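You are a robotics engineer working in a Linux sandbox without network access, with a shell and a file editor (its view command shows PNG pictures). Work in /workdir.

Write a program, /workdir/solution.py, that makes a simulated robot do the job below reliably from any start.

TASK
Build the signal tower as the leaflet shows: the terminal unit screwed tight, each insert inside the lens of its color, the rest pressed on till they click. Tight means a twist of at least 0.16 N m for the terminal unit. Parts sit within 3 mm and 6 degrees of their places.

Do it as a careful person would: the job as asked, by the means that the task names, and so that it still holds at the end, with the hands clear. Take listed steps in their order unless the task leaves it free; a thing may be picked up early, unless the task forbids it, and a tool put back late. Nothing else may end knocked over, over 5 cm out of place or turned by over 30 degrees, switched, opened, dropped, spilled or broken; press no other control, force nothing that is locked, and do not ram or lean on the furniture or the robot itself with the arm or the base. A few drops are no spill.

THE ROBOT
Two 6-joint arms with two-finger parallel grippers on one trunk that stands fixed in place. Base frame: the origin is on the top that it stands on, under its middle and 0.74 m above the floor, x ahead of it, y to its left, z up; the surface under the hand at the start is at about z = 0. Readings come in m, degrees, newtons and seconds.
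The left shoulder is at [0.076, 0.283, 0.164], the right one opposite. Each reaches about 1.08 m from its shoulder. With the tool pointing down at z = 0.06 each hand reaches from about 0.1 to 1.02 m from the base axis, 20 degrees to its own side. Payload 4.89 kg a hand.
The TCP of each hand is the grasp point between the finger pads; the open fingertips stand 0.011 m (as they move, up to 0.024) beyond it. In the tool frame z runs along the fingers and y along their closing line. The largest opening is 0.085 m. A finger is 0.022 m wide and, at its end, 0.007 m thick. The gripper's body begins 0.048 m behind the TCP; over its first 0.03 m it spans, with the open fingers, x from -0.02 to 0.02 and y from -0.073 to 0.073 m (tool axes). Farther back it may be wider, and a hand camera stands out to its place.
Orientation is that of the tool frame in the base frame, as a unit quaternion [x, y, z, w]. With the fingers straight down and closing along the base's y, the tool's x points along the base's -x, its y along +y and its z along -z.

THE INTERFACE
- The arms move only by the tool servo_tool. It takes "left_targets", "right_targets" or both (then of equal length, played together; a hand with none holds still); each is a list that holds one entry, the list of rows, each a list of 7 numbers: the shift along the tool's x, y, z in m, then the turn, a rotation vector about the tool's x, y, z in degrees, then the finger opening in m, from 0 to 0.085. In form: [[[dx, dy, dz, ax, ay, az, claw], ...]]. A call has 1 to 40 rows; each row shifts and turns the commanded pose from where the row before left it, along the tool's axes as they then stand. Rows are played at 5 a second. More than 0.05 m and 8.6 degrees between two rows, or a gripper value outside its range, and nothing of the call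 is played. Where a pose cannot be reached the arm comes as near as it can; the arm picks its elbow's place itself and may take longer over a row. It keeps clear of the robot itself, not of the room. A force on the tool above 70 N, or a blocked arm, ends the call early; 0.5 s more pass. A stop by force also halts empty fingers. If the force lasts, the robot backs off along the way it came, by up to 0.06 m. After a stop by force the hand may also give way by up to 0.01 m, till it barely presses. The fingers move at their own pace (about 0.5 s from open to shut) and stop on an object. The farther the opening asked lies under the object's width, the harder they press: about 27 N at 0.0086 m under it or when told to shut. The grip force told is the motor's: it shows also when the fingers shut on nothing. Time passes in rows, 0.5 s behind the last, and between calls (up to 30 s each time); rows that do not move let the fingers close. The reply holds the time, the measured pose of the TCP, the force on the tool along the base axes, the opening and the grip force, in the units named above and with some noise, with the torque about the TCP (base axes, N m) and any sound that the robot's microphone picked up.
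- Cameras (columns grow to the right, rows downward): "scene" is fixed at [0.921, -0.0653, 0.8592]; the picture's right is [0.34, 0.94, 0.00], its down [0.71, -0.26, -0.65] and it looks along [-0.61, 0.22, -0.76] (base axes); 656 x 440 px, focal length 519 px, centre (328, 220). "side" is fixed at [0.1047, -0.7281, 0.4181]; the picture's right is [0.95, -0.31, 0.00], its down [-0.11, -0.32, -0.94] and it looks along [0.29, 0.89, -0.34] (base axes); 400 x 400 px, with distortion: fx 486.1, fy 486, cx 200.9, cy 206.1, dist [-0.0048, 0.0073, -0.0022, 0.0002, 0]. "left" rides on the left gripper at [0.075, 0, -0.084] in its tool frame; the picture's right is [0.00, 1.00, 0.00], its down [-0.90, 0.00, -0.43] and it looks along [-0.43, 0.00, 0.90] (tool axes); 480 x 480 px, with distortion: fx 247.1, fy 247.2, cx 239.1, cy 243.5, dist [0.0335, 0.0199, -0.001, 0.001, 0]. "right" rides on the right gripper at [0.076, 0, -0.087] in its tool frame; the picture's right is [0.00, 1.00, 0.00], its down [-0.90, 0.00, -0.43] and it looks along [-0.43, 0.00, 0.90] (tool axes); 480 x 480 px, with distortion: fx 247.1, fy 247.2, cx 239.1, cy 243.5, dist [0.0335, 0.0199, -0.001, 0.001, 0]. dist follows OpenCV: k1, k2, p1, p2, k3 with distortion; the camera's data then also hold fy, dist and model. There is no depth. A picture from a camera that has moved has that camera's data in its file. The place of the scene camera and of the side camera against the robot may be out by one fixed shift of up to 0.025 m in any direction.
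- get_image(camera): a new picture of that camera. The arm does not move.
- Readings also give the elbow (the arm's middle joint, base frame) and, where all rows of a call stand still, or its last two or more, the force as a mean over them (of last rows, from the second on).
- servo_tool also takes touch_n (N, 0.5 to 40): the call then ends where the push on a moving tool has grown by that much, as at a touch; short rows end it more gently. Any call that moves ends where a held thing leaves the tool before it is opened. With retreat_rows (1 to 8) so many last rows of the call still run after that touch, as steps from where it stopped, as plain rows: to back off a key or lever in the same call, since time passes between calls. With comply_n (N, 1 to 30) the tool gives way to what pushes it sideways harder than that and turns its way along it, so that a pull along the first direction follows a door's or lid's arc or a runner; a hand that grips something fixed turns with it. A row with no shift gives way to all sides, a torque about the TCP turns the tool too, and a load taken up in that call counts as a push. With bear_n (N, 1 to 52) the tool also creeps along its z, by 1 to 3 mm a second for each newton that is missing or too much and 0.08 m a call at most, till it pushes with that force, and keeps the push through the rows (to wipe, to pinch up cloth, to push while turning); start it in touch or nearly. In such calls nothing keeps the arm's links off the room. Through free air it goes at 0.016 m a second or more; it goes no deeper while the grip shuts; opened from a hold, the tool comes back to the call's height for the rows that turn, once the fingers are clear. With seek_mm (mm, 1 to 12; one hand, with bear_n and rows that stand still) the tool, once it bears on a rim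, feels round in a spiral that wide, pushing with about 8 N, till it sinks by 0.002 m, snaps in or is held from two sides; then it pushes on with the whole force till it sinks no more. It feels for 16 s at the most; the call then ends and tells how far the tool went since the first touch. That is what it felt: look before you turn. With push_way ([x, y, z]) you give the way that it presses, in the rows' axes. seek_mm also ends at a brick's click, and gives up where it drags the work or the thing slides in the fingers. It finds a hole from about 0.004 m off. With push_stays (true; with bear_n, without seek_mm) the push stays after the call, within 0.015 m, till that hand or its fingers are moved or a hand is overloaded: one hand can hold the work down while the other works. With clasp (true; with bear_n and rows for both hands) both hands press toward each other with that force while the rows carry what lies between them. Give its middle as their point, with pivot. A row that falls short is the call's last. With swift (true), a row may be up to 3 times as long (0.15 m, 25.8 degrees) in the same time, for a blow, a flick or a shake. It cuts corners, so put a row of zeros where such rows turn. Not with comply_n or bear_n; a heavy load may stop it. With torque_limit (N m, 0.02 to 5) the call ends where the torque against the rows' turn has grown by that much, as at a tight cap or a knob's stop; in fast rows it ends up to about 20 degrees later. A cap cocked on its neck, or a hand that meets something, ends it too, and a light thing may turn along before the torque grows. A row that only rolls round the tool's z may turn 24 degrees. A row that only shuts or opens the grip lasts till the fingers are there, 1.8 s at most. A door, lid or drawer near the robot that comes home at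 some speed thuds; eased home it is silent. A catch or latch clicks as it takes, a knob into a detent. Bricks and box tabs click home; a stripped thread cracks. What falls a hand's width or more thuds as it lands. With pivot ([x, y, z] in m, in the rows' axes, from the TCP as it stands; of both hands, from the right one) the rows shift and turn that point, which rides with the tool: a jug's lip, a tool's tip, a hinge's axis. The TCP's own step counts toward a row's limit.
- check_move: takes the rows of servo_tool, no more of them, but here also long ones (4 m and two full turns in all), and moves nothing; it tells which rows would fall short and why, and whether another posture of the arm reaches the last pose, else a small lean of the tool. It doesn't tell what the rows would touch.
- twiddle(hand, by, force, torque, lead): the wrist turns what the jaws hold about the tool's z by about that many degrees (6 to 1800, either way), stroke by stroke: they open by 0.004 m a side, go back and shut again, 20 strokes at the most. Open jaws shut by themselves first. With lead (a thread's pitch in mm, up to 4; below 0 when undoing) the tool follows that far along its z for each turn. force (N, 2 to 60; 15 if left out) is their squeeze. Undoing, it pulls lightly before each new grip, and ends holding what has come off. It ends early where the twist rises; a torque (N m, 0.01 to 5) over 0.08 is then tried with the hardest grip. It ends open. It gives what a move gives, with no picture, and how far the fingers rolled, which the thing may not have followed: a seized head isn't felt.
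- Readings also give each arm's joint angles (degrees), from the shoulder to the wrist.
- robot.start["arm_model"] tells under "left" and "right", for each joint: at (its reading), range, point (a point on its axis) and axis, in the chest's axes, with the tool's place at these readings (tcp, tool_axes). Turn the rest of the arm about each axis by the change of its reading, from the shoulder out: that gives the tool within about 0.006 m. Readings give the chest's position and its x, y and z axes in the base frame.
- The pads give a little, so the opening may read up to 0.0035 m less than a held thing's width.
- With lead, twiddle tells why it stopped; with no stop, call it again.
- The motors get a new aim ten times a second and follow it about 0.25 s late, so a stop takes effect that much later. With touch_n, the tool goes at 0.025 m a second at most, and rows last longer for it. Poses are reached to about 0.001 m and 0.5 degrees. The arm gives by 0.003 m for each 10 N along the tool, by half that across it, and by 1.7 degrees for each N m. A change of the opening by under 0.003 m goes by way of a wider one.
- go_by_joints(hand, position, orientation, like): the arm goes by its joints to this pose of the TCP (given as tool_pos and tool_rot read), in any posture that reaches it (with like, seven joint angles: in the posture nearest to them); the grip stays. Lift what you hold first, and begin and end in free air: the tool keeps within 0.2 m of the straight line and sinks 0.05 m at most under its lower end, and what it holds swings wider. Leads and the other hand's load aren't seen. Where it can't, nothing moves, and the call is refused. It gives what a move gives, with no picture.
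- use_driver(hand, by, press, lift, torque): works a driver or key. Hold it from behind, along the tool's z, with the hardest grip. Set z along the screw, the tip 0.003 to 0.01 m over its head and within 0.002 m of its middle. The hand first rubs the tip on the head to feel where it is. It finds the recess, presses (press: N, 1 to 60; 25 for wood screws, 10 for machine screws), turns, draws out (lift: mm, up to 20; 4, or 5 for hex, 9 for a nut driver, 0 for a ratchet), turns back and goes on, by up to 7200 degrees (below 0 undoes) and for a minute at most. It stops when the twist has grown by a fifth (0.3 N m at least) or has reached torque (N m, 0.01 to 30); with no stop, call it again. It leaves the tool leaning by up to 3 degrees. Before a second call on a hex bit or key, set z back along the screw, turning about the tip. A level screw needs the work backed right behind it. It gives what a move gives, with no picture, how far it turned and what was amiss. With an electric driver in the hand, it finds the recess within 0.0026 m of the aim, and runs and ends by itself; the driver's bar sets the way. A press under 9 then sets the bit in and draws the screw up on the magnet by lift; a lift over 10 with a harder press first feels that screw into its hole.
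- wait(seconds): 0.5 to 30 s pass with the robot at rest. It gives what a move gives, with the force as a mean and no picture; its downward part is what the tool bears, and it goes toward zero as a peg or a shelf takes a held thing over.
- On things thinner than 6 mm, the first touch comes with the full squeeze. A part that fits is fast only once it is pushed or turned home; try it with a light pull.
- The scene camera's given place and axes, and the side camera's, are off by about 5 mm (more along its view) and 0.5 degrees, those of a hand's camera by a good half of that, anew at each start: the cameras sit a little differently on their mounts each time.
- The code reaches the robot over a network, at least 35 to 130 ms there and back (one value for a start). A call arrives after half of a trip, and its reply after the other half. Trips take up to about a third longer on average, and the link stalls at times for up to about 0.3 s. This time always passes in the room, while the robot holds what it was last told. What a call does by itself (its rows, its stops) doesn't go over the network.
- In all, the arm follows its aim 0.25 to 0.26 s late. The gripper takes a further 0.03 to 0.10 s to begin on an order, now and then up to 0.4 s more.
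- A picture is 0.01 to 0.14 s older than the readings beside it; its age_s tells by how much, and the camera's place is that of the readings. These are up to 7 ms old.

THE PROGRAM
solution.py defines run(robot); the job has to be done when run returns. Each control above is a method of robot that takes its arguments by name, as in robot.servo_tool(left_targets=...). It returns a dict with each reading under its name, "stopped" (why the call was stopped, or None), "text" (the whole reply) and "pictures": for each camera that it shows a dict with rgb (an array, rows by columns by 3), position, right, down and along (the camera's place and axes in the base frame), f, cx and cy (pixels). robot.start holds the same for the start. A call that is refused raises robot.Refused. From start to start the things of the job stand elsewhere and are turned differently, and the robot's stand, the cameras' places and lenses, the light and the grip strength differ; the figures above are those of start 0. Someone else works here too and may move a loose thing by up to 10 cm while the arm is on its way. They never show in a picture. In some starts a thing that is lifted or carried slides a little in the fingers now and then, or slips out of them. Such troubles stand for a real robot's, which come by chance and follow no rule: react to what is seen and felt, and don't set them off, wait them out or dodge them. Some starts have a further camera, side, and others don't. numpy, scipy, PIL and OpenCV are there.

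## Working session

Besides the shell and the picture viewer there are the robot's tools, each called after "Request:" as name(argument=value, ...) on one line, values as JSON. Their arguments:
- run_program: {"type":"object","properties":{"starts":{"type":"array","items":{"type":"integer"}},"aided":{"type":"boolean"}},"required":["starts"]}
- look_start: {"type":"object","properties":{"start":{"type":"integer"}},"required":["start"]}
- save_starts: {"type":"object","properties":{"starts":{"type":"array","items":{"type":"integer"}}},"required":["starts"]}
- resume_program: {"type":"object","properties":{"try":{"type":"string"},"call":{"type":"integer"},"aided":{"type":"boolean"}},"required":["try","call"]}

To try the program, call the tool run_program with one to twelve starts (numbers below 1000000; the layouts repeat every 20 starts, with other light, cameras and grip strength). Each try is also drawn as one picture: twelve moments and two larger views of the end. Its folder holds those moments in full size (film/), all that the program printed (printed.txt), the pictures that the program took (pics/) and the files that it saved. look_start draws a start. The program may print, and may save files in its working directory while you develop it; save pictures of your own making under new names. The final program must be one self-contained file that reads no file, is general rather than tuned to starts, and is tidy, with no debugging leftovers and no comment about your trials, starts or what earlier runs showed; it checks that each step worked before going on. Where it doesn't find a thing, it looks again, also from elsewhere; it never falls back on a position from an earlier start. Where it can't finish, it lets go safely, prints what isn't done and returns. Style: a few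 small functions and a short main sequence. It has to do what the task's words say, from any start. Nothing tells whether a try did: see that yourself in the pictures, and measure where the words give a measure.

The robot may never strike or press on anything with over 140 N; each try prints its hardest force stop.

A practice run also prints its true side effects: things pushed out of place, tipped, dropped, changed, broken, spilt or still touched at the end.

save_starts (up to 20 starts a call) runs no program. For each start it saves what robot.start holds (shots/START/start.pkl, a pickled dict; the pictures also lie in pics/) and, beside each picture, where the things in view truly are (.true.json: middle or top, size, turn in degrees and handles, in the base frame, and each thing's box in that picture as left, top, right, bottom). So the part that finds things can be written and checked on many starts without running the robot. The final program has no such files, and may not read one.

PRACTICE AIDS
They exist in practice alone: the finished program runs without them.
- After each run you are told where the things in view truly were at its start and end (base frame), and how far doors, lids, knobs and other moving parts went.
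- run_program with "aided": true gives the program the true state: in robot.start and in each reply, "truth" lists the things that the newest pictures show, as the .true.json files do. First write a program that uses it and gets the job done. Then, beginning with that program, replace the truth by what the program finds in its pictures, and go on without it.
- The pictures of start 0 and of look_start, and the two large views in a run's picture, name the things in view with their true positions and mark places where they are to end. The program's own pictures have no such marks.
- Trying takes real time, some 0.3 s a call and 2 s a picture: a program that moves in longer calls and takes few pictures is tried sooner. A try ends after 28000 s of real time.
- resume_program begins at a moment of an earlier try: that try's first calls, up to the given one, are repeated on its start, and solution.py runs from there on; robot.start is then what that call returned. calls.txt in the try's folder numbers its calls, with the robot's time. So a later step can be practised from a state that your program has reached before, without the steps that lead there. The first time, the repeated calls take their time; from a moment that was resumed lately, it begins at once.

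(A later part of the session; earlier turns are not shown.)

View /workdir/tmp/a.png

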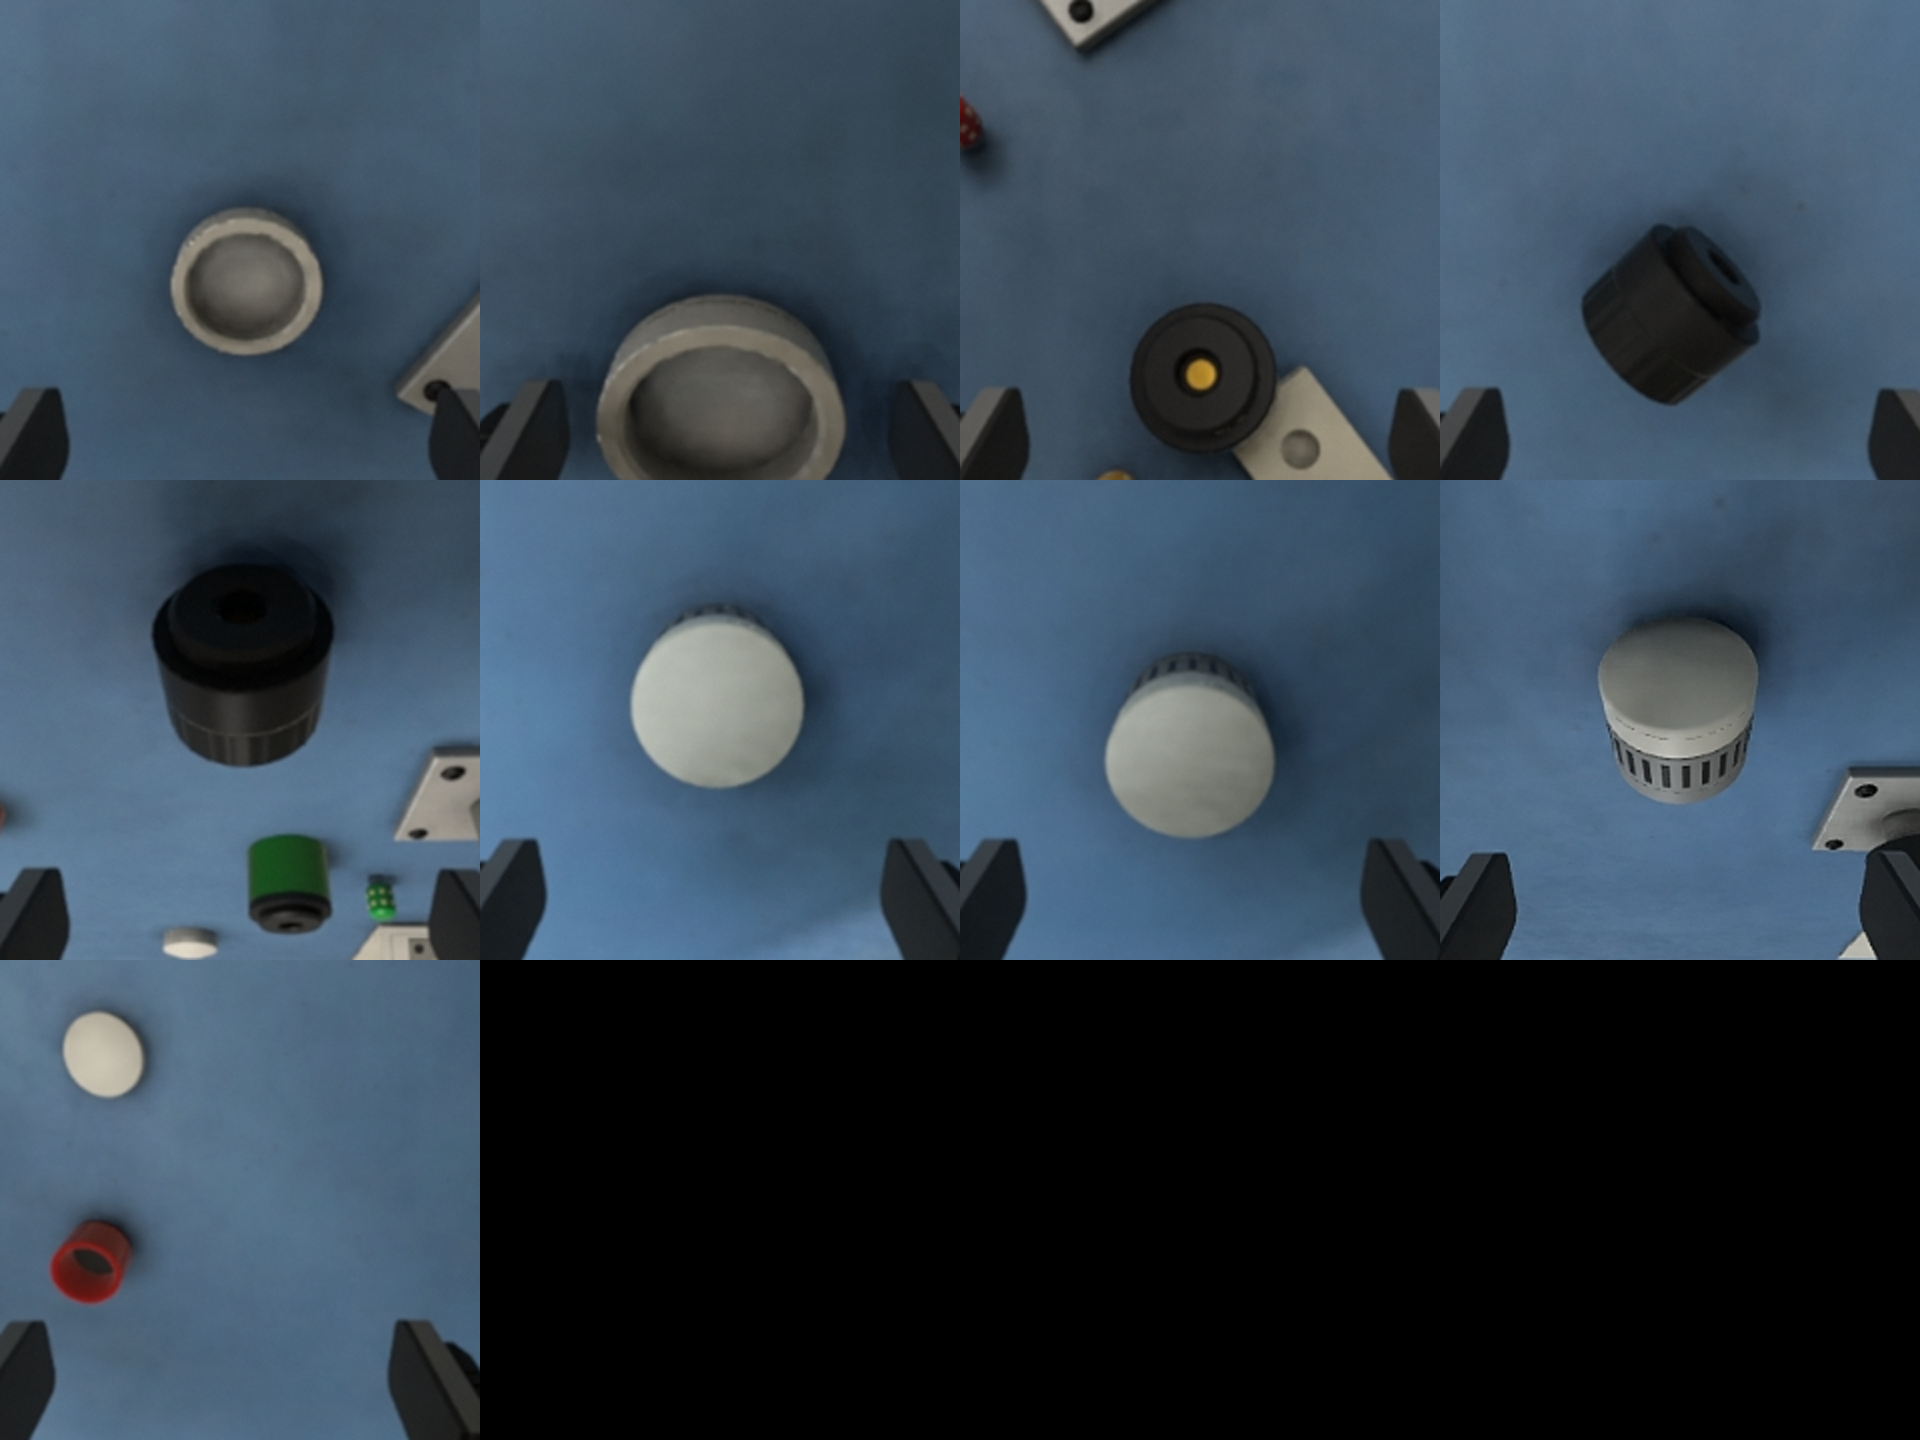

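```bash
cd /workdir && grep -h -B3 -A3 "pop" runs/015_start2/printed.txt runs/015_start7/printed.txt | cut -c1-220 | head -30; sed -n '/^\[304 t=585\] DROP/,/^\[312/p' runs/022_start2/detail.txt | cut -c1-220
```

```text
[268 t=525]   fine top cap [315.7, -268.5, 10.0] err [-0.3, 0.5, 0.0] moved [-0.3, -0.5, 0.0, 0.0, 0.0] q 0.93
[271 t=530] servo_tool {'touch_n': 5} [316.5, -268.0, 24.9] F [0.9, -0.3, -0.2] w 0.077 []
[281 t=545] servo_tool {'touch_n': 17} [260.1, -50.1, 252.0] F [-1.3, 0.2, 1.1] w 0.0542 ['heard: snap', "stopped in row 12 (right hand): the force on the tool changed by as much as was asked; the commanded pose now lies
[282 t=546] servo_tool {} [261.4, -50.8, 251.8] F [-0.4, 0.4, 0.7] w 0.0776 ['heard: pop']
[282 t=546] top top cap right
[285 t=552] servo_tool {'touch_n': 15} [260.3, -48.9, 272.0] F [-0.6, -0.3, 1.2] w 0.0 ["stopped in row 15 (right hand): the force on the tool changed by as much as was asked; the commanded pose now lies on the row's lin
[286 t=553]   top -> right 0.0
--
[229 t=407] servo_tool {'touch_n': 5} [163.2, -27.7, 35.6] F [0.2, 0.1, -0.5] w 0.077 []
[234 t=413]     TRACK slide amber lens [ 0.   0.3 10.3 -0.2] -> [-0.3  0.5 16.3 -0.2] tcp [338.  22. 220.] 
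[239 t=419] servo_tool {'touch_n': 17} [310.3, 49.9, 152.3] F [-1.2, -0.5, 1.3] w 0.0528 ['heard: snap', "stopped in row 11 (left hand): the force on the tool changed by as much as was asked; the commanded pose now lies 
[240 t=420] servo_tool {} [310.2, 49.2, 227.2] F [-0.1, -0.3, -1.1] w 0.0528 ['heard: pop']
the amber lens does not go into its place; trying again
[240 t=420] SETDOWN left
[245 t=426] servo_tool {'touch_n': 3} [124.5, 104.4, 42.5] F [-0.4, 1.4, 3.3] w 0.0528 ["stopped in row 9 (left hand): the force on the tool changed by as much as was asked; the commanded pose now lies on the row's line,
[304 t=585] DROP red lens [260. -50. 225.] tower [260. -50.]
[305 t=587] servo_tool {} [260.3, -50.0, 225.7] F [0.6, 0.9, 2.4] w 0.0416 ['stops so far: 2, the hardest at 70 N']
[305 t=587]     TRACK slide red lens [ 0.5 -0.3 10.2 -0.1] -> [ 0.2 -0.3 40.7  0.9] tcp [260. -50. 226.] 
[306 t=588] servo_tool {} [260.3, -50.0, 225.7] F [0.0, 0.0, 4.2] w 0.0416 ['stops so far: 2, the hardest at 70 N']
[307 t=589] servo_tool {} [260.3, -50.1, 223.4] F [-1.0, 2.2, 10.9] w 0.0416 ['stops so far: 2, the hardest at 70 N']
[308 t=590] servo_tool {} [260.8, -50.3, 221.0] F [-0.2, -1.3, 13.1] w 0.0416 ['heard: snap', 'stops so far: 2, the hardest at 70 N']
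[309 t=592] servo_tool {'touch_n': 20} [260.7, -51.2, 221.0] F [-0.1, -0.2, 2.3] w 0.0416 ['stops so far: 2, the hardest at 70 N', 'stopped in row 5 (left hand): TOUCH']
[310 t=609] servo_tool {'bear_n': 20, 'seek_mm': 4} [260.8, -51.1, 220.7] F [-0.6, 1.0, 8.4] w 0.0416 ['the left tool went since the first touch: [0.0002, -0.0005, -0.0003]', 'stops so far: 2, the hardest at 70 N']
[310 t=609] >>> the red lens does not go into its place; trying again
[311 t=610] servo_tool {} [260.3, -50.3, 291.6] F [-0.3, 0.4, -0.7] w 0.0416 ['heard: pop', 'stops so far: 2, the hardest at 70 N']
[311 t=610] heard pop
[311 t=610] SETDOWN red lens left
[313 t=613] servo_tool {} [146.7, 104.0, 109.7] F [0.7, -0.6, -0.1] w 0.0416 ['stops so far: 2, the hardest at 70 N']
[314 t=614] servo_tool {} [149.5, 104.9, 66.3] F [0.0, 1.3, 13.8] w 0.0416 ['stops so far: 2, the hardest at 70 N']
[315 t=615] servo_tool {'touch_n': 3} [149.7, 104.8, 66.3] F [0.1, 0.0, 0.5] w 0.0416 ['stops so far: 2, the hardest at 70 N', 'stopped in row 2 (left hand): TOUCH']
[316 t=616] servo_tool {} [149.5, 104.9, 66.3] F [0.8, -0.4, 0.5] w 0.0416 ['stops so far: 2, the hardest at 70 N']
[317 t=617] servo_tool {} [149.5, 104.9, 66.2] F [0.1, 0.1, 0.9] w 0.0778 ['stops so far: 2, the hardest at 70 N']
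[318 t=618] servo_tool {} [149.7, 103.7, 142.3] F [0.6, -0.6, -0.5] w 0.0778 ['stops so far: 2, the hardest at 70 N']
[318 t=618] === PUT ON red lens  left
[318 t=618] hover red lens  left
[320 t=620] servo_tool {} [147.6, 105.6, 110.7] F [-0.1, 0.4, 0.4] w 0.0848 ['stops so far: 2, the hardest at 70 N']
[320 t=620]   hover -> left [  0.148    0.104    0.0357 315.       0.    ]
[321 t=620]   fine pick red lens [149.5, 105.2, 25.5] err [0.5, 0.2, -0.5] moved [0.0, -0.1, 0.0, 0.0, 0.0] q 0.87
[322 t=622] servo_tool {} [147.6, 105.6, 110.7] F [0.6, -0.1, 0.5] w 0.0772 ['stops so far: 2, the hardest at 70 N']
[323 t=623] servo_tool {} [149.4, 105.3, 80.2] F [-0.4, 0.5, -0.1] w 0.0772 ['stops so far: 2, the hardest at 70 N']
[324 t=626] servo_tool {'touch_n': 5} [149.8, 105.2, 36.6] F [-0.4, 0.1, -0.2] w 0.0772 ['stops so far: 2, the hardest at 70 N']
[325 t=626] servo_tool {} [149.7, 105.0, 35.2] F [-0.1, -0.2, -0.4] w 0.0772 ['stops so far: 2, the hardest at 70 N']
[327 t=628] servo_tool {} [149.7, 105.0, 35.4] F [-0.3, 1.5, 3.2] w 0.0536 ['stops so far: 2, the hardest at 70 N']
[328 t=629] servo_tool {} [149.2, 106.2, 110.1] F [0.2, 0.3, -1.1] w 0.0536 ['stops so far: 2, the hardest at 70 N']
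[330 t=633] servo_tool {} [260.0, -51.8, 263.9] F [0.0, -0.1, 0.3] w 0.0536 ['stops so far: 2, the hardest at 70 N']
[331 t=634] servo_tool {} [260.0, -50.4, 229.0] F [0.9, -0.5, -1.2] w 0.0536 ['stops so far: 2, the hardest at 70 N']
[332 t=636] servo_tool {} [260.1, -50.4, 218.9] F [0.0, 0.1, 0.2] w 0.0536 ['stops so far: 2, the hardest at 70 N']
[333 t=637] servo_tool {} [260.3, -50.1, 219.9] F [-0.8, 0.6, -1.2] w 0.0536 ['stops so far: 2, the hardest at 70 N']
[334 t=641] servo_tool {'touch_n': 20} [260.2, -50.6, 189.7] F [1.7, 0.3, 13.8] w 0.0536 ['heard: snap', 'stops so far: 2, the hardest at 70 N']
[335 t=642] servo_tool {} [260.2, -50.6, 189.7] F [1.5, 0.5, 14.0] w 0.0536 ['stops so far: 2, the hardest at 70 N']
[336 t=643] servo_tool {} [260.4, -50.7, 189.7] F [0.0, 0.0, 0.7] w 0.0778 ['stops so far: 2, the hardest at 70 N']
[336 t=643] top red lens  left
[337 t=644] servo_tool {} [259.0, -50.0, 251.7] F [-0.4, -0.1, -0.3] w 0.0778 ['stops so far: 2, the hardest at 70 N']
[338 t=645] servo_tool {} [259.6, -49.6, 255.7] F [0.5, 0.3, 0.2] w 0.0 ['stops so far: 2, the hardest at 70 N']
[339 t=647] servo_tool {} [261.0, -50.2, 247.6] F [0.4, 0.2, 0.2] w 0.0 ['stops so far: 2, the hardest at 70 N']
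[340 t=648] servo_tool {} [259.9, -50.3, 246.3] F [-1.1, -1.1, 0.3] w 0.0 ['stops so far: 2, the hardest at 70 N']
[341 t=652] servo_tool {'touch_n': 20} [259.9, -50.4, 229.1] F [-0.2, 0.3, 1.0] w 0.0 ['stops so far: 2, the hardest at 70 N', 'stopped in row 15 (left hand): TOUCH']
[342 t=652] servo_tool {} [259.5, -49.7, 248.4] F [-0.1, -0.6, 0.0] w 0.0 ['stops so far: 2, the hardest at 70 N']
[343 t=654] servo_tool {} [259.4, -49.2, 323.4] F [0.4, 0.3, 0.0] w 0.0852 ['stops so far: 2, the hardest at 70 N']
[344 t=654] STACK red lens seen [ 0.2 -0.6] q 0.83 (0.0,-0.1,180|0) [0, 0, 0, 0]
[344 t=654] === PUT ON buzzer  left
[344 t=654] hover buzzer  left
[346 t=664] servo_tool {} [-75.5, 796.8, 372.5] F [-0.4, 0.0, 0.5] w 0.0852 ['stops so far: 2, the hardest at 70 N']
[347 t=666] servo_tool {} [-248.3, 636.2, 382.8] F [1.0, 0.2, -0.9] w 0.0852 ['stops so far: 2, the hardest at 70 N']
[349 t=676] servo_tool {} [603.9, -303.4, 384.5] F [0.0, -0.4, 0.5] w 0.0853 ['stops so far: 2, the hardest at 70 N']
[350 t=682] servo_tool {} [69.8, 225.1, 102.4] F [-0.8, 0.1, 0.2] w 0.0853 ['stops so far: 2, the hardest at 70 N']
[350 t=682]   hover -> right [ 0.0679  0.2243  0.0257 75.      0.    ]
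[351 t=682]   fine pick buzzer [66.7, 224.7, 18.5] err [-0.3, -0.3, -0.5] moved [0.0, 0.0, 0.0, 0.0, 0.0] q 0.87
[352 t=684] servo_tool {} [69.9, 225.1, 102.5] F [-0.2, 1.0, -0.3] w 0.0772 ['stops so far: 2, the hardest at 70 N']
[353 t=685] servo_tool {} [66.2, 223.6, 81.4] F [0.4, -0.1, 0.9] w 0.0772 ['stops so far: 2, the hardest at 70 N']
[354 t=688] servo_tool {'touch_n': 5} [65.6, 225.4, 26.4] F [0.2, 0.4, -0.6] w 0.0772 ['stops so far: 2, the hardest at 70 N']
[355 t=688] servo_tool {} [67.0, 224.6, 25.8] F [-1.1, -0.4, 0.2] w 0.0772 ['stops so far: 2, the hardest at 70 N']
[357 t=691] servo_tool {} [67.0, 224.7, 26.2] F [0.1, -0.9, 3.5] w 0.0537 ['stops so far: 2, the hardest at 70 N']
[358 t=692] servo_tool {} [65.9, 225.5, 100.5] F [1.1, -0.7, -0.4] w 0.0537 ['stops so far: 2, the hardest at 70 N']
[359 t=692] DROP buzzer [243.   4. 263.] tower [260. -50.]
[360 t=696] servo_tool {} [244.5, 2.7, 263.6] F [-0.1, 0.5, -0.3] w 0.0 ['heard: thud, thud, thud, thud', 'stops so far: 2, the hardest at 70 N']
[360 t=696] heard thud, thud, thud, thud
[360 t=696]     TRACK slide buzzer [-0.5  0.1  7.5 -0.2] -> [-182.8  958.3  920.5  102.9] tcp [244.   3. 264.] 
[360 t=696] >>> the buzzer slipped out of the fingers; trying again
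[361 t=697] servo_tool {} [243.9, 3.8, 339.3] F [-0.2, 0.3, -0.1] w 0.0 ['heard: thud', 'stops so far: 2, the hardest at 70 N']
[361 t=697] heard thud
[361 t=697] SEARCH  right
[363 t=701] servo_tool {} [176.3, 83.9, 292.7] F [0.1, 0.9, -0.1] w 0.0851 ['stops so far: 2, the hardest at 70 N']
[366 t=705] servo_tool {} [174.4, -76.9, 294.6] F [-0.6, 0.0, -0.5] w 0.0851 ['stops so far: 2, the hardest at 70 N']
[369 t=709] servo_tool {} [336.9, -50.2, 293.4] F [0.6, 0.0, 0.1] w 0.0851 ['stops so far: 2, the hardest at 70 N']
[370 t=709]   find buzzer None
[372 t=718] servo_tool {} [359.9, -299.1, 420.6] F [-0.5, -0.3, -0.6] w 0.0851 ['stops so far: 2, the hardest at 70 N']
[375 t=721] servo_tool {} [339.0, 19.8, 419.2] F [-0.1, 0.1, -0.9] w 0.0851 ['stops so far: 2, the hardest at 70 N']
[378 t=725] servo_tool {} [249.4, 219.6, 379.6] F [-0.1, 0.6, 0.0] w 0.0851 ['stops so far: 2, the hardest at 70 N']
[381 t=728] servo_tool {} [250.3, -50.7, 380.7] F [0.5, 0.5, 0.5] w 0.0851 ['stops so far: 2, the hardest at 70 N']
[382 t=728]   find buzzer None
[384 t=741] servo_tool {} [-247.9, -637.6, 380.1] F [-0.2, -0.4, -0.8] w 0.0851 ['stops so far: 2, the hardest at 70 N']
[386 t=748] servo_tool {} [356.4, 302.5, 422.1] F [1.8, -1.1, -0.6] w 0.0852 ['stops so far: 2, the hardest at 70 N']
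[389 t=751] servo_tool {} [340.7, -22.3, 418.9] F [-0.2, -0.9, 0.1] w 0.0852 ['stops so far: 2, the hardest at 70 N']
[392 t=755] servo_tool {} [250.3, -219.2, 383.3] F [-0.6, 0.3, 0.0] w 0.0852 ['stops so far: 2, the hardest at 70 N']
[395 t=758] servo_tool {} [249.7, 50.6, 378.8] F [0.0, -0.6, 0.2] w 0.0852 ['stops so far: 2, the hardest at 70 N']
[396 t=758]   find buzzer None
[398 t=768] servo_tool {} [337.1, 57.1, 291.6] F [-0.6, 0.3, 0.0] w 0.0852 ['stops so far: 2, the hardest at 70 N']
[401 t=772] servo_tool {} [173.1, 82.9, 296.0] F [-0.1, -0.2, -0.5] w 0.0852 ['stops so far: 2, the hardest at 70 N']
[404 t=776] servo_tool {} [178.5, -76.5, 291.9] F [1.0, 0.3, -0.2] w 0.0852 ['stops so far: 2, the hardest at 70 N']
[405 t=776]   find buzzer None
[405 t=776] >>> not found: buzzer; trying again
[406 t=788] servo_tool {} [176.9, -77.2, 340.1] F [0.2, -0.5, -0.2] w 0.0852 ['stops so far: 2, the hardest at 70 N']
[406 t=788] SEARCH  left
[408 t=794] servo_tool {} [278.0, -44.0, 295.2] F [0.1, 0.1, -0.3] w 0.0852 ['stops so far: 2, the hardest at 70 N']
[411 t=798] servo_tool {} [127.5, 14.5, 292.9] F [0.9, 1.7, -0.7] w 0.0852 ['stops so far: 2, the hardest at 70 N']
[414 t=804] servo_tool {} [93.6, -140.9, 296.6] F [-0.3, -0.1, -0.3] w 0.0852 ['stops so far: 2, the hardest at 70 N']
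[415 t=804]   find buzzer None
[417 t=812] servo_tool {} [359.0, 300.0, 416.8] F [-0.7, 0.5, 0.0] w 0.0852 ['stops so far: 2, the hardest at 70 N']
[420 t=816] servo_tool {} [338.5, -20.3, 420.5] F [-0.8, 1.2, 0.2] w 0.0852 ['stops so far: 2, the hardest at 70 N']
[423 t=819] servo_tool {} [250.4, -220.9, 378.7] F [-0.2, 0.7, 0.3] w 0.0852 ['stops so far: 2, the hardest at 70 N']
[426 t=822] servo_tool {} [251.8, 51.0, 379.8] F [-0.3, -0.6, -0.2] w 0.0852 ['stops so far: 2, the hardest at 70 N']
[427 t=822]   find buzzer None
[429 t=836] servo_tool {} [-251.9, 639.9, 376.5] F [-0.7, -0.3, 0.3] w 0.0852 ['stops so far: 2, the hardest at 70 N']
[431 t=843] servo_tool {} [359.3, -300.4, 416.7] F [0.8, 0.1, -0.4] w 0.0851 ['stops so far: 2, the hardest at 70 N']
[434 t=846] servo_tool {} [339.1, 21.1, 420.2] F [0.4, 0.6, 0.0] w 0.0851 ['stops so far: 2, the hardest at 70 N']
[437 t=850] servo_tool {} [248.5, 217.4, 379.5] F [0.9, 0.5, 0.8] w 0.0851 ['stops so far: 2, the hardest at 70 N']
[440 t=853] servo_tool {} [249.5, -49.0, 381.2] F [0.4, -1.3, -0.8] w 0.0851 ['stops so far: 2, the hardest at 70 N']
[441 t=853]   find buzzer None
[443 t=866] servo_tool {} [110.8, 3.8, 294.0] F [0.4, -0.5, 0.0] w 0.0851 ['stops so far: 2, the hardest at 70 N']
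[446 t=871] servo_tool {} [107.4, -159.1, 293.2] F [-0.7, 0.7, -0.6] w 0.0851 ['stops so far: 2, the hardest at 70 N']
[449 t=875] servo_tool {} [268.9, -129.3, 294.0] F [0.1, -0.5, -0.6] w 0.0851 ['stops so far: 2, the hardest at 70 N']
[450 t=875]   find buzzer None
[450 t=875] >>> not found: buzzer; trying again
[451 t=885] servo_tool {} [269.0, -130.4, 340.1] F [-0.4, 0.2, 0.2] w 0.0851 ['stops so far: 2, the hardest at 70 N']
[451 t=885] SEARCH  right
[453 t=892] servo_tool {} [228.4, -31.9, 295.3] F [0.2, -0.3, 0.5] w 0.0851 ['stops so far: 2, the hardest at 70 N']
[456 t=896] servo_tool {} [180.2, -184.8, 293.7] F [1.0, -0.2, 1.1] w 0.0851 ['stops so far: 2, the hardest at 70 N']
[459 t=900] servo_tool {} [340.6, -209.8, 294.8] F [0.1, 0.0, 0.0] w 0.0851 ['stops so far: 2, the hardest at 70 N']
[460 t=900]   find buzzer None
[462 t=908] servo_tool {} [359.4, -301.4, 419.2] F [0.3, 0.2, -0.5] w 0.0851 ['stops so far: 2, the hardest at 70 N']
[465 t=912] servo_tool {} [339.4, 21.5, 419.2] F [0.2, -0.3, 0.4] w 0.0851 ['stops so far: 2, the hardest at 70 N']
[468 t=916] servo_tool {} [251.5, 219.0, 380.3] F [-0.3, 0.6, -0.2] w 0.0851 ['stops so far: 2, the hardest at 70 N']
[471 t=918] servo_tool {} [250.1, -50.7, 378.6] F [0.2, -0.4, -0.4] w 0.0851 ['stops so far: 2, the hardest at 70 N']
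[472 t=918]   find buzzer None
[474 t=933] servo_tool {} [-250.6, -639.9, 377.3] F [0.6, -0.4, -0.7] w 0.0851 ['stops so far: 2, the hardest at 70 N']
[476 t=940] servo_tool {} [360.7, 300.5, 419.2] F [0.4, 0.6, 0.9] w 0.0852 ['stops so far: 2, the hardest at 70 N']
[479 t=943] servo_tool {} [341.5, -18.2, 420.2] F [-0.1, 0.3, -0.9] w 0.0852 ['stops so far: 2, the hardest at 70 N']
[482 t=947] servo_tool {} [248.4, -221.3, 379.1] F [-0.5, -0.2, 0.2] w 0.0852 ['stops so far: 2, the hardest at 70 N']
[485 t=950] servo_tool {} [249.6, 50.1, 382.6] F [0.6, 0.4, -0.2] w 0.0852 ['stops so far: 2, the hardest at 70 N']
[486 t=950]   find buzzer None
[488 t=960] servo_tool {} [366.6, -88.4, 292.8] F [0.3, 0.3, 0.0] w 0.0852 ['stops so far: 2, the hardest at 70 N']
[491 t=964] servo_tool {} [210.6, -42.3, 294.7] F [0.1, 0.8, 0.0] w 0.0852 ['stops so far: 2, the hardest at 70 N']
[494 t=969] servo_tool {} [194.0, -203.8, 293.9] F [0.0, -0.1, 0.2] w 0.0852 ['stops so far: 2, the hardest at 70 N']
[495 t=969]   find buzzer None
[495 t=969] >>> not found: buzzer; trying again
[496 t=978] servo_tool {} [194.1, -203.9, 339.7] F [0.7, -0.5, -0.8] w 0.0852 ['stops so far: 2, the hardest at 70 N']
[496 t=978] SEARCH  left
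[498 t=985] servo_tool {} [295.5, -177.8, 292.7] F [-0.5, -0.9, 0.2] w 0.0852 ['stops so far: 2, the hardest at 70 N']
[501 t=989] servo_tool {} [149.4, -107.0, 294.4] F [0.0, 0.7, 0.8] w 0.0852 ['stops so far: 2, the hardest at 70 N']
[502 t=989]   find buzzer None
[504 t=995] servo_tool {} [360.8, 301.1, 416.7] F [0.0, 0.9, -0.8] w 0.0852 ['stops so far: 2, the hardest at 70 N']
[507 t=999] servo_tool {} [339.3, -20.9, 420.1] F [0.8, 0.2, -1.0] w 0.0852 ['stops so far: 2, the hardest at 70 N']
[510 t=1002] servo_tool {} [250.4, -219.6, 381.0] F [-0.4, 0.5, 1.5] w 0.0852 ['stops so far: 2, the hardest at 70 N']
[513 t=1005] servo_tool {} [248.3, 50.4, 380.5] F [-1.2, -1.4, -1.1] w 0.0852 ['stops so far: 2, the hardest at 70 N']
[514 t=1005]   find buzzer None
[516 t=1019] servo_tool {} [-250.3, 635.8, 380.8] F [0.2, -0.5, -0.2] w 0.0852 ['stops so far: 2, the hardest at 70 N']
[518 t=1026] servo_tool {} [359.0, -297.7, 420.9] F [-0.1, -0.4, 0.2] w 0.0851 ['stops so far: 2, the hardest at 70 N']
[521 t=1029] servo_tool {} [341.0, 21.0, 423.2] F [0.0, 1.0, -0.9] w 0.0851 ['stops so far: 2, the hardest at 70 N']
[524 t=1033] servo_tool {} [248.0, 218.1, 377.9] F [0.1, -0.2, 0.0] w 0.0851 ['stops so far: 2, the hardest at 70 N']
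[527 t=1036] servo_tool {} [250.9, -51.6, 383.0] F [0.4, 1.0, -0.4] w 0.0851 ['stops so far: 2, the hardest at 70 N']
[528 t=1036]   find buzzer None
[530 t=1048] servo_tool {} [163.9, -101.4, 290.9] F [-0.2, 0.1, 0.6] w 0.0851 ['stops so far: 2, the hardest at 70 N']
[533 t=1052] servo_tool {} [99.6, -250.9, 293.7] F [0.8, 0.8, 1.2] w 0.0851 ['stops so far: 2, the hardest at 70 N']
[536 t=1056] servo_tool {} [256.8, -289.5, 295.0] F [-0.2, 0.3, -0.8] w 0.0851 ['stops so far: 2, the hardest at 70 N']
[537 t=1056]   find buzzer None
[537 t=1056] >>> not found: buzzer; trying again
[538 t=1066] servo_tool {} [255.3, -289.6, 341.0] F [0.6, 0.8, -1.0] w 0.0851 ['stops so far: 2, the hardest at 70 N']
[538 t=1066] SEARCH  right
[540 t=1073] servo_tool {} [276.6, -184.9, 293.4] F [-0.2, 0.5, -0.7] w 0.0851 ['stops so far: 2, the hardest at 70 N']
[543 t=1080] servo_tool {} [271.1, -393.9, 292.4] F [0.0, -0.8, 0.1] w 0.0851 ['stops so far: 2, the hardest at 70 N']
[544 t=1080]   find buzzer None
[546 t=1085] servo_tool {} [361.0, -299.7, 419.5] F [-0.5, -0.7, -0.2] w 0.0851 ['stops so far: 2, the hardest at 70 N']
[549 t=1089] servo_tool {} [336.8, 23.8, 421.9] F [-0.8, -0.3, -0.1] w 0.0851 ['stops so far: 2, the hardest at 70 N']
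[552 t=1092] servo_tool {} [251.6, 217.0, 379.1] F [-0.2, 0.7, -0.3] w 0.0851 ['stops so far: 2, the hardest at 70 N']
[555 t=1095] servo_tool {} [250.7, -50.0, 379.8] F [-0.4, 0.3, 0.0] w 0.0851 ['stops so far: 2, the hardest at 70 N']
[556 t=1095]   find buzzer None
[558 t=1108] servo_tool {} [-251.7, -637.9, 384.1] F [0.0, 0.1, -0.4] w 0.0851 ['stops so far: 2, the hardest at 70 N']
[560 t=1114] servo_tool {} [361.5, 300.3, 420.9] F [-0.6, 0.6, 0.3] w 0.0852 ['stops so far: 2, the hardest at 70 N']
[563 t=1118] servo_tool {} [339.5, -18.1, 420.7] F [-0.1, 0.3, -0.1] w 0.0852 ['stops so far: 2, the hardest at 70 N']
[566 t=1121] servo_tool {} [248.9, -221.0, 379.5] F [0.3, -0.7, 0.1] w 0.0852 ['stops so far: 2, the hardest at 70 N']
[569 t=1124] servo_tool {} [249.6, 50.2, 379.1] F [-0.4, -0.2, -0.2] w 0.0852 ['stops so far: 2, the hardest at 70 N']
[570 t=1124]   find buzzer None
[572 t=1133] servo_tool {} [359.2, -259.2, 293.9] F [0.5, 0.0, -0.1] w 0.0852 ['stops so far: 2, the hardest at 70 N']
[575 t=1137] servo_tool {} [207.4, -195.7, 294.8] F [-0.4, -1.3, 0.1] w 0.0852 ['stops so far: 2, the hardest at 70 N']
[576 t=1137]   find buzzer None
[576 t=1137] >>> not found: buzzer; trying again
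[577 t=1144] servo_tool {} [206.9, -194.3, 340.2] F [-0.3, 0.2, 0.1] w 0.0852 ['stops so far: 2, the hardest at 70 N']
[577 t=1144] SEARCH  left
[579 t=1148] servo_tool {} [310.9, -166.7, 293.2] F [-1.1, -0.2, -0.2] w 0.0852 ['stops so far: 2, the hardest at 70 N']
[582 t=1152] servo_tool {} [159.7, -99.4, 294.0] F [0.7, 0.6, -1.1] w 0.0852 ['stops so far: 2, the hardest at 70 N']
[585 t=1156] servo_tool {} [121.5, -256.8, 295.6] F [0.0, 0.1, -0.9] w 0.0852 ['stops so far: 2, the hardest at 70 N']
[586 t=1156]   find buzzer None
[588 t=1165] servo_tool {} [359.4, 298.6, 417.0] F [0.5, -0.5, -0.6] w 0.0852 ['stops so far: 2, the hardest at 70 N']
[591 t=1168] servo_tool {} [340.5, -18.6, 420.2] F [-0.9, 0.0, 0.8] w 0.0852 ['stops so far: 2, the hardest at 70 N']
[594 t=1172] servo_tool {} [248.6, -219.7, 379.9] F [-1.1, 0.8, 0.3] w 0.0852 ['stops so far: 2, the hardest at 70 N']
[597 t=1174] servo_tool {} [249.2, 49.4, 381.5] F [-0.1, 0.4, -0.9] w 0.0852 ['stops so far: 2, the hardest at 70 N']
[598 t=1174]   find buzzer None
[600 t=1188] servo_tool {} [-249.7, 638.5, 379.5] F [0.5, -0.3, 0.5] w 0.0852 ['stops so far: 2, the hardest at 70 N']
[602 t=1194] servo_tool {} [360.9, -301.7, 419.0] F [-0.1, 0.6, -0.8] w 0.0851 ['stops so far: 2, the hardest at 70 N']
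[605 t=1198] servo_tool {} [338.2, 20.3, 421.4] F [0.1, -0.3, 0.3] w 0.0851 ['stops so far: 2, the hardest at 70 N']
[608 t=1202] servo_tool {} [250.8, 221.6, 381.8] F [0.3, -0.2, -0.3] w 0.0851 ['stops so far: 2, the hardest at 70 N']
[611 t=1205] servo_tool {} [250.3, -52.6, 378.1] F [-0.4, 1.2, 0.0] w 0.0851 ['stops so far: 2, the hardest at 70 N']
[612 t=1205]   find buzzer None
[614 t=1216] servo_tool {} [174.1, -91.3, 292.3] F [0.6, -0.7, -0.4] w 0.0851 ['stops so far: 2, the hardest at 70 N']
[617 t=1220] servo_tool {} [112.3, -242.7, 293.5] F [0.7, -0.4, -0.8] w 0.0851 ['stops so far: 2, the hardest at 70 N']
[620 t=1224] servo_tool {} [271.9, -278.3, 293.3] F [-0.1, 0.1, -0.5] w 0.0851 ['stops so far: 2, the hardest at 70 N']
[621 t=1224]   find buzzer None
[621 t=1224] >>> not found: buzzer; trying again
[622 t=1235] servo_tool {} [269.7, -279.0, 339.1] F [-0.3, 0.5, 1.0] w 0.0851 ['stops so far: 2, the hardest at 70 N']
[622 t=1235] SEARCH  right
[624 t=1242] servo_tool {} [285.9, -174.7, 293.4] F [0.4, -0.2, 0.0] w 0.0851 ['stops so far: 2, the hardest at 70 N']
[627 t=1246] servo_tool {} [164.1, -282.6, 293.2] F [0.4, -0.8, -0.6] w 0.0851 ['stops so far: 2, the hardest at 70 N']
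[630 t=1250] servo_tool {} [292.8, -380.7, 294.6] F [0.0, -0.5, -0.1] w 0.0851 ['stops so far: 2, the hardest at 70 N']
[631 t=1250]   find buzzer None
[633 t=1256] servo_tool {} [359.7, -301.7, 419.9] F [0.1, -0.5, -0.6] w 0.0851 ['stops so far: 2, the hardest at 70 N']
[636 t=1259] servo_tool {} [337.4, 22.8, 418.1] F [0.7, 0.3, 0.0] w 0.0851 ['stops so far: 2, the hardest at 70 N']
[639 t=1263] servo_tool {} [250.8, 218.3, 381.0] F [1.5, -0.5, 0.6] w 0.0851 ['stops so far: 2, the hardest at 70 N']
[642 t=1266] servo_tool {} [249.8, -49.9, 379.6] F [0.4, -0.3, -0.6] w 0.0851 ['stops so far: 2, the hardest at 70 N']
[643 t=1266]   find buzzer None
[645 t=1280] servo_tool {} [-247.7, -637.9, 380.4] F [-0.2, -1.1, -0.6] w 0.0851 ['stops so far: 2, the hardest at 70 N']
[647 t=1286] servo_tool {} [358.2, 301.9, 420.8] F [0.7, -0.4, -0.6] w 0.0852 ['stops so far: 2, the hardest at 70 N']
[650 t=1290] servo_tool {} [341.4, -21.1, 420.7] F [0.2, 0.1, -0.7] w 0.0852 ['stops so far: 2, the hardest at 70 N']
[653 t=1293] servo_tool {} [249.5, -218.5, 380.7] F [-0.3, 0.1, -0.6] w 0.0852 ['stops so far: 2, the hardest at 70 N']
[656 t=1296] servo_tool {} [250.5, 50.7, 377.6] F [1.0, 0.0, -0.2] w 0.0852 ['stops so far: 2, the hardest at 70 N']
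[657 t=1296]   find buzzer None
[659 t=1306] servo_tool {} [368.7, -247.0, 293.5] F [0.7, -0.6, -0.4] w 0.0852 ['stops so far: 2, the hardest at 70 N']
[662 t=1310] servo_tool {} [223.8, -186.4, 294.0] F [0.4, -0.7, 0.5] w 0.0852 ['stops so far: 2, the hardest at 70 N']
[663 t=1310]   find buzzer None
[663 t=1310] >>> not found: buzzer; trying again
[664 t=1319] servo_tool {} [222.6, -187.4, 340.0] F [0.1, 0.7, -0.5] w 0.0852 ['stops so far: 2, the hardest at 70 N']
[664 t=1319] SEARCH  left
[666 t=1323] servo_tool {} [324.1, -154.4, 294.1] F [0.1, 0.0, 0.3] w 0.0852 ['stops so far: 2, the hardest at 70 N']
[669 t=1327] servo_tool {} [173.6, -93.2, 295.7] F [0.6, 0.5, 0.1] w 0.0852 ['stops so far: 2, the hardest at 70 N']
[672 t=1331] servo_tool {} [139.1, -252.8, 292.5] F [0.4, -0.5, 0.1] w 0.0852 ['stops so far: 2, the hardest at 70 N']
[673 t=1331]   find buzzer None
[675 t=1339] servo_tool {} [359.6, 301.1, 417.5] F [-0.1, 0.1, -0.6] w 0.0852 ['stops so far: 2, the hardest at 70 N']
[678 t=1342] servo_tool {} [338.4, -20.4, 419.0] F [-0.2, -0.7, 0.1] w 0.0852 ['stops so far: 2, the hardest at 70 N']
[681 t=1346] servo_tool {} [248.5, -219.9, 381.4] F [-0.2, 0.0, -0.3] w 0.0852 ['stops so far: 2, the hardest at 70 N']
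[684 t=1349] servo_tool {} [249.4, 50.5, 378.0] F [0.1, 0.2, -0.1] w 0.0852 ['stops so far: 2, the hardest at 70 N']
[685 t=1349]   find buzzer None
[687 t=1364] servo_tool {} [-248.9, 635.8, 381.4] F [0.7, -0.3, 0.5] w 0.0852 ['stops so far: 2, the hardest at 70 N']
[689 t=1371] servo_tool {} [357.0, -303.2, 421.4] F [0.2, 0.1, 0.5] w 0.0851 ['stops so far: 2, the hardest at 70 N']
[692 t=1374] servo_tool {} [340.6, 23.1, 420.0] F [-0.5, -0.2, 0.5] w 0.0851 ['stops so far: 2, the hardest at 70 N']
[695 t=1378] servo_tool {} [248.5, 220.1, 380.4] F [-0.4, -0.9, 0.0] w 0.0851 ['stops so far: 2, the hardest at 70 N']
[698 t=1381] servo_tool {} [250.2, -50.5, 378.2] F [0.0, 0.2, 0.7] w 0.0851 ['stops so far: 2, the hardest at 70 N']
[699 t=1381]   find buzzer None
[701 t=1393] servo_tool {} [192.9, -86.3, 295.1] F [0.0, 0.0, 0.2] w 0.0851 ['stops so far: 2, the hardest at 70 N']
[704 t=1397] servo_tool {} [129.6, -234.7, 292.2] F [0.9, -0.2, -0.3] w 0.0851 ['stops so far: 2, the hardest at 70 N']
[707 t=1401] servo_tool {} [284.4, -272.5, 294.2] F [0.1, 0.2, 0.2] w 0.0851 ['stops so far: 2, the hardest at 70 N']
[708 t=1401]   find buzzer None
[708 t=1401] >>> not found: buzzer; trying again
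[709 t=1411] servo_tool {} [284.3, -273.3, 340.4] F [-0.2, 0.6, 0.0] w 0.0851 ['stops so far: 2, the hardest at 70 N']
[709 t=1411] SEARCH  right
[711 t=1417] servo_tool {} [297.1, -168.0, 292.5] F [0.2, -0.3, -0.3] w 0.0851 ['stops so far: 2, the hardest at 70 N']
[714 t=1421] servo_tool {} [178.3, -277.8, 294.4] F [0.9, 0.7, -0.3] w 0.0851 ['stops so far: 2, the hardest at 70 N']
[717 t=1425] servo_tool {} [307.8, -377.3, 294.6] F [-0.5, 0.4, -0.4] w 0.0851 ['stops so far: 2, the hardest at 70 N']
[718 t=1425]   find buzzer [-31.0, 168.5, 26.5] yaw 161 lean 90.0 err [1348.0, -212.5, 739.5] true tilt 90
[718 t=1425] === PUT ON buzzer  right
[718 t=1425] hover buzzer  right
[720 t=1434] servo_tool {} [-252.1, -637.3, 377.5] F [0.2, 0.1, -0.2] w 0.0851 ['stops so far: 2, the hardest at 70 N']
[722 t=1443] servo_tool {} [61.1, 144.9, 132.3] F [1.0, -0.1, -0.5] w 0.0852 ['stops so far: 2, the hardest at 70 N']
[723 t=1444] servo_tool {} [-23.7, 164.4, 107.5] F [-0.1, 0.3, -0.8] w 0.0852 ['stops so far: 2, the hardest at 70 N']
[723 t=1444]   hover -> left [ -0.0216   0.1653   0.0334 341.1115 -60.    ]
[724 t=1444]   fine put_on buzzer [-119.1, 136.9, 26.5] yaw 342 lean 90.0 err [1259.9, -244.1, 739.5] true tilt 90 moved [-88.1, -31.6, 0.0, 180.4, 0.0] q 0.47
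[724 t=1444]   find buzzer None
[724 t=1444] >>> the buzzer is not where it was; trying again
[725 t=1446] servo_tool {} [-22.9, 164.5, 181.9] F [0.6, 1.0, 0.1] w 0.0852 ['stops so far: 2, the hardest at 70 N']
[725 t=1446] SEARCH  left
[727 t=1455] servo_tool {} [83.7, 169.2, 291.7] F [-0.1, -0.2, 0.4] w 0.0852 ['stops so far: 2, the hardest at 70 N']
[730 t=1459] servo_tool {} [-44.8, 268.6, 296.4] F [0.8, -0.2, -0.7] w 0.0852 ['stops so far: 2, the hardest at 70 N']
[733 t=1463] servo_tool {} [-121.6, 126.3, 294.9] F [0.3, 0.6, -0.3] w 0.0852 ['stops so far: 2, the hardest at 70 N']
[734 t=1463]   find buzzer None
[736 t=1474] servo_tool {} [361.5, 302.0, 419.6] F [1.1, 0.0, -1.2] w 0.0852 ['stops so far: 2, the hardest at 70 N']
[739 t=1477] servo_tool {} [339.8, -22.4, 418.0] F [0.6, -0.5, -0.5] w 0.0852 ['stops so far: 2, the hardest at 70 N']
[742 t=1480] servo_tool {} [248.8, -218.1, 379.1] F [-0.9, 0.1, -0.2] w 0.0852 ['stops so far: 2, the hardest at 70 N']
[745 t=1483] servo_tool {} [249.5, 48.7, 380.9] F [0.1, 0.0, -0.3] w 0.0852 ['stops so far: 2, the hardest at 70 N']
[746 t=1483]   find buzzer None
[748 t=1496] servo_tool {} [-249.5, 641.1, 376.5] F [-0.2, 0.1, -0.3] w 0.0852 ['stops so far: 2, the hardest at 70 N']
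[750 t=1503] servo_tool {} [363.2, -300.8, 416.1] F [-0.3, 0.2, -0.2] w 0.0851 ['stops so far: 2, the hardest at 70 N']
[753 t=1506] servo_tool {} [340.5, 18.9, 421.4] F [-0.9, 0.6, 0.5] w 0.0851 ['stops so far: 2, the hardest at 70 N']
[756 t=1510] servo_tool {} [246.3, 219.7, 380.6] F [0.0, -0.2, 0.2] w 0.0851 ['stops so far: 2, the hardest at 70 N']
[759 t=1513] servo_tool {} [250.5, -50.5, 379.9] F [0.6, -0.1, 0.4] w 0.0851 ['stops so far: 2, the hardest at 70 N']
[760 t=1513]   find buzzer None
[762 t=1522] servo_tool {} [82.6, 173.4, 293.0] F [0.0, 0.0, 0.0] w 0.0851 ['stops so far: 2, the hardest at 70 N']
[763 t=1522]   find buzzer None
[763 t=1522] >>> not found: buzzer; trying again
[764 t=1529] servo_tool {} [82.7, 172.6, 339.4] F [0.1, -0.4, 0.6] w 0.0851 ['stops so far: 2, the hardest at 70 N']
[764 t=1529] SEARCH  right
[766 t=1530] servo_tool {} [188.9, 166.2, 295.1] F [-0.4, 0.4, -0.1] w 0.0851 ['stops so far: 2, the hardest at 70 N']
[767 t=1530]   find buzzer None
[769 t=1536] servo_tool {} [358.6, -304.5, 419.4] F [-0.8, -0.1, -0.3] w 0.0851 ['stops so far: 2, the hardest at 70 N']
[772 t=1540] servo_tool {} [340.6, 21.5, 421.1] F [0.1, 0.4, -0.1] w 0.0851 ['stops so far: 2, the hardest at 70 N']
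[775 t=1543] servo_tool {} [249.1, 220.4, 379.5] F [0.5, -0.1, -0.2] w 0.0851 ['stops so far: 2, the hardest at 70 N']
[778 t=1546] servo_tool {} [253.0, -51.0, 379.1] F [-0.5, 0.1, -0.6] w 0.0851 ['stops so far: 2, the hardest at 70 N']
[779 t=1546]   find buzzer None
[781 t=1557] servo_tool {} [-252.6, -636.0, 385.6] F [0.3, 0.9, 0.5] w 0.0851 ['stops so far: 2, the hardest at 70 N']
[783 t=1564] servo_tool {} [360.8, 298.2, 422.0] F [0.0, 0.5, 0.3] w 0.0852 ['stops so far: 2, the hardest at 70 N']
[786 t=1567] servo_tool {} [335.5, -20.5, 421.1] F [0.3, -0.8, 0.6] w 0.0852 ['stops so far: 2, the hardest at 70 N']
[789 t=1571] servo_tool {} [251.4, -219.2, 380.3] F [-0.9, 0.3, 0.3] w 0.0852 ['stops so far: 2, the hardest at 70 N']
[792 t=1573] servo_tool {} [250.5, 49.4, 379.1] F [-1.0, -0.2, 0.2] w 0.0852 ['stops so far: 2, the hardest at 70 N']
[793 t=1573]   find buzzer None
[795 t=1581] servo_tool {} [175.4, 221.8, 293.3] F [0.3, 1.0, 0.3] w 0.0852 ['stops so far: 2, the hardest at 70 N']
[796 t=1581]   find buzzer None
[796 t=1581] >>> not found: buzzer; trying again
[796 t=1581] >>> Stopped: the buzzer could not be fitted. Not fitted: buzzer, top cap.
[797 t=1587] servo_tool {} [175.5, 224.1, 341.0] F [-0.9, 0.5, -0.3] w 0.0852 ['stops so far: 2, the hardest at 70 N']
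[799 t=1592] servo_tool {} [359.1, 301.0, 401.5] F [0.0, 0.8, -0.8] w 0.0852 ['stops so far: 2, the hardest at 70 N']
[799 t=1592] cpu 362.7
```

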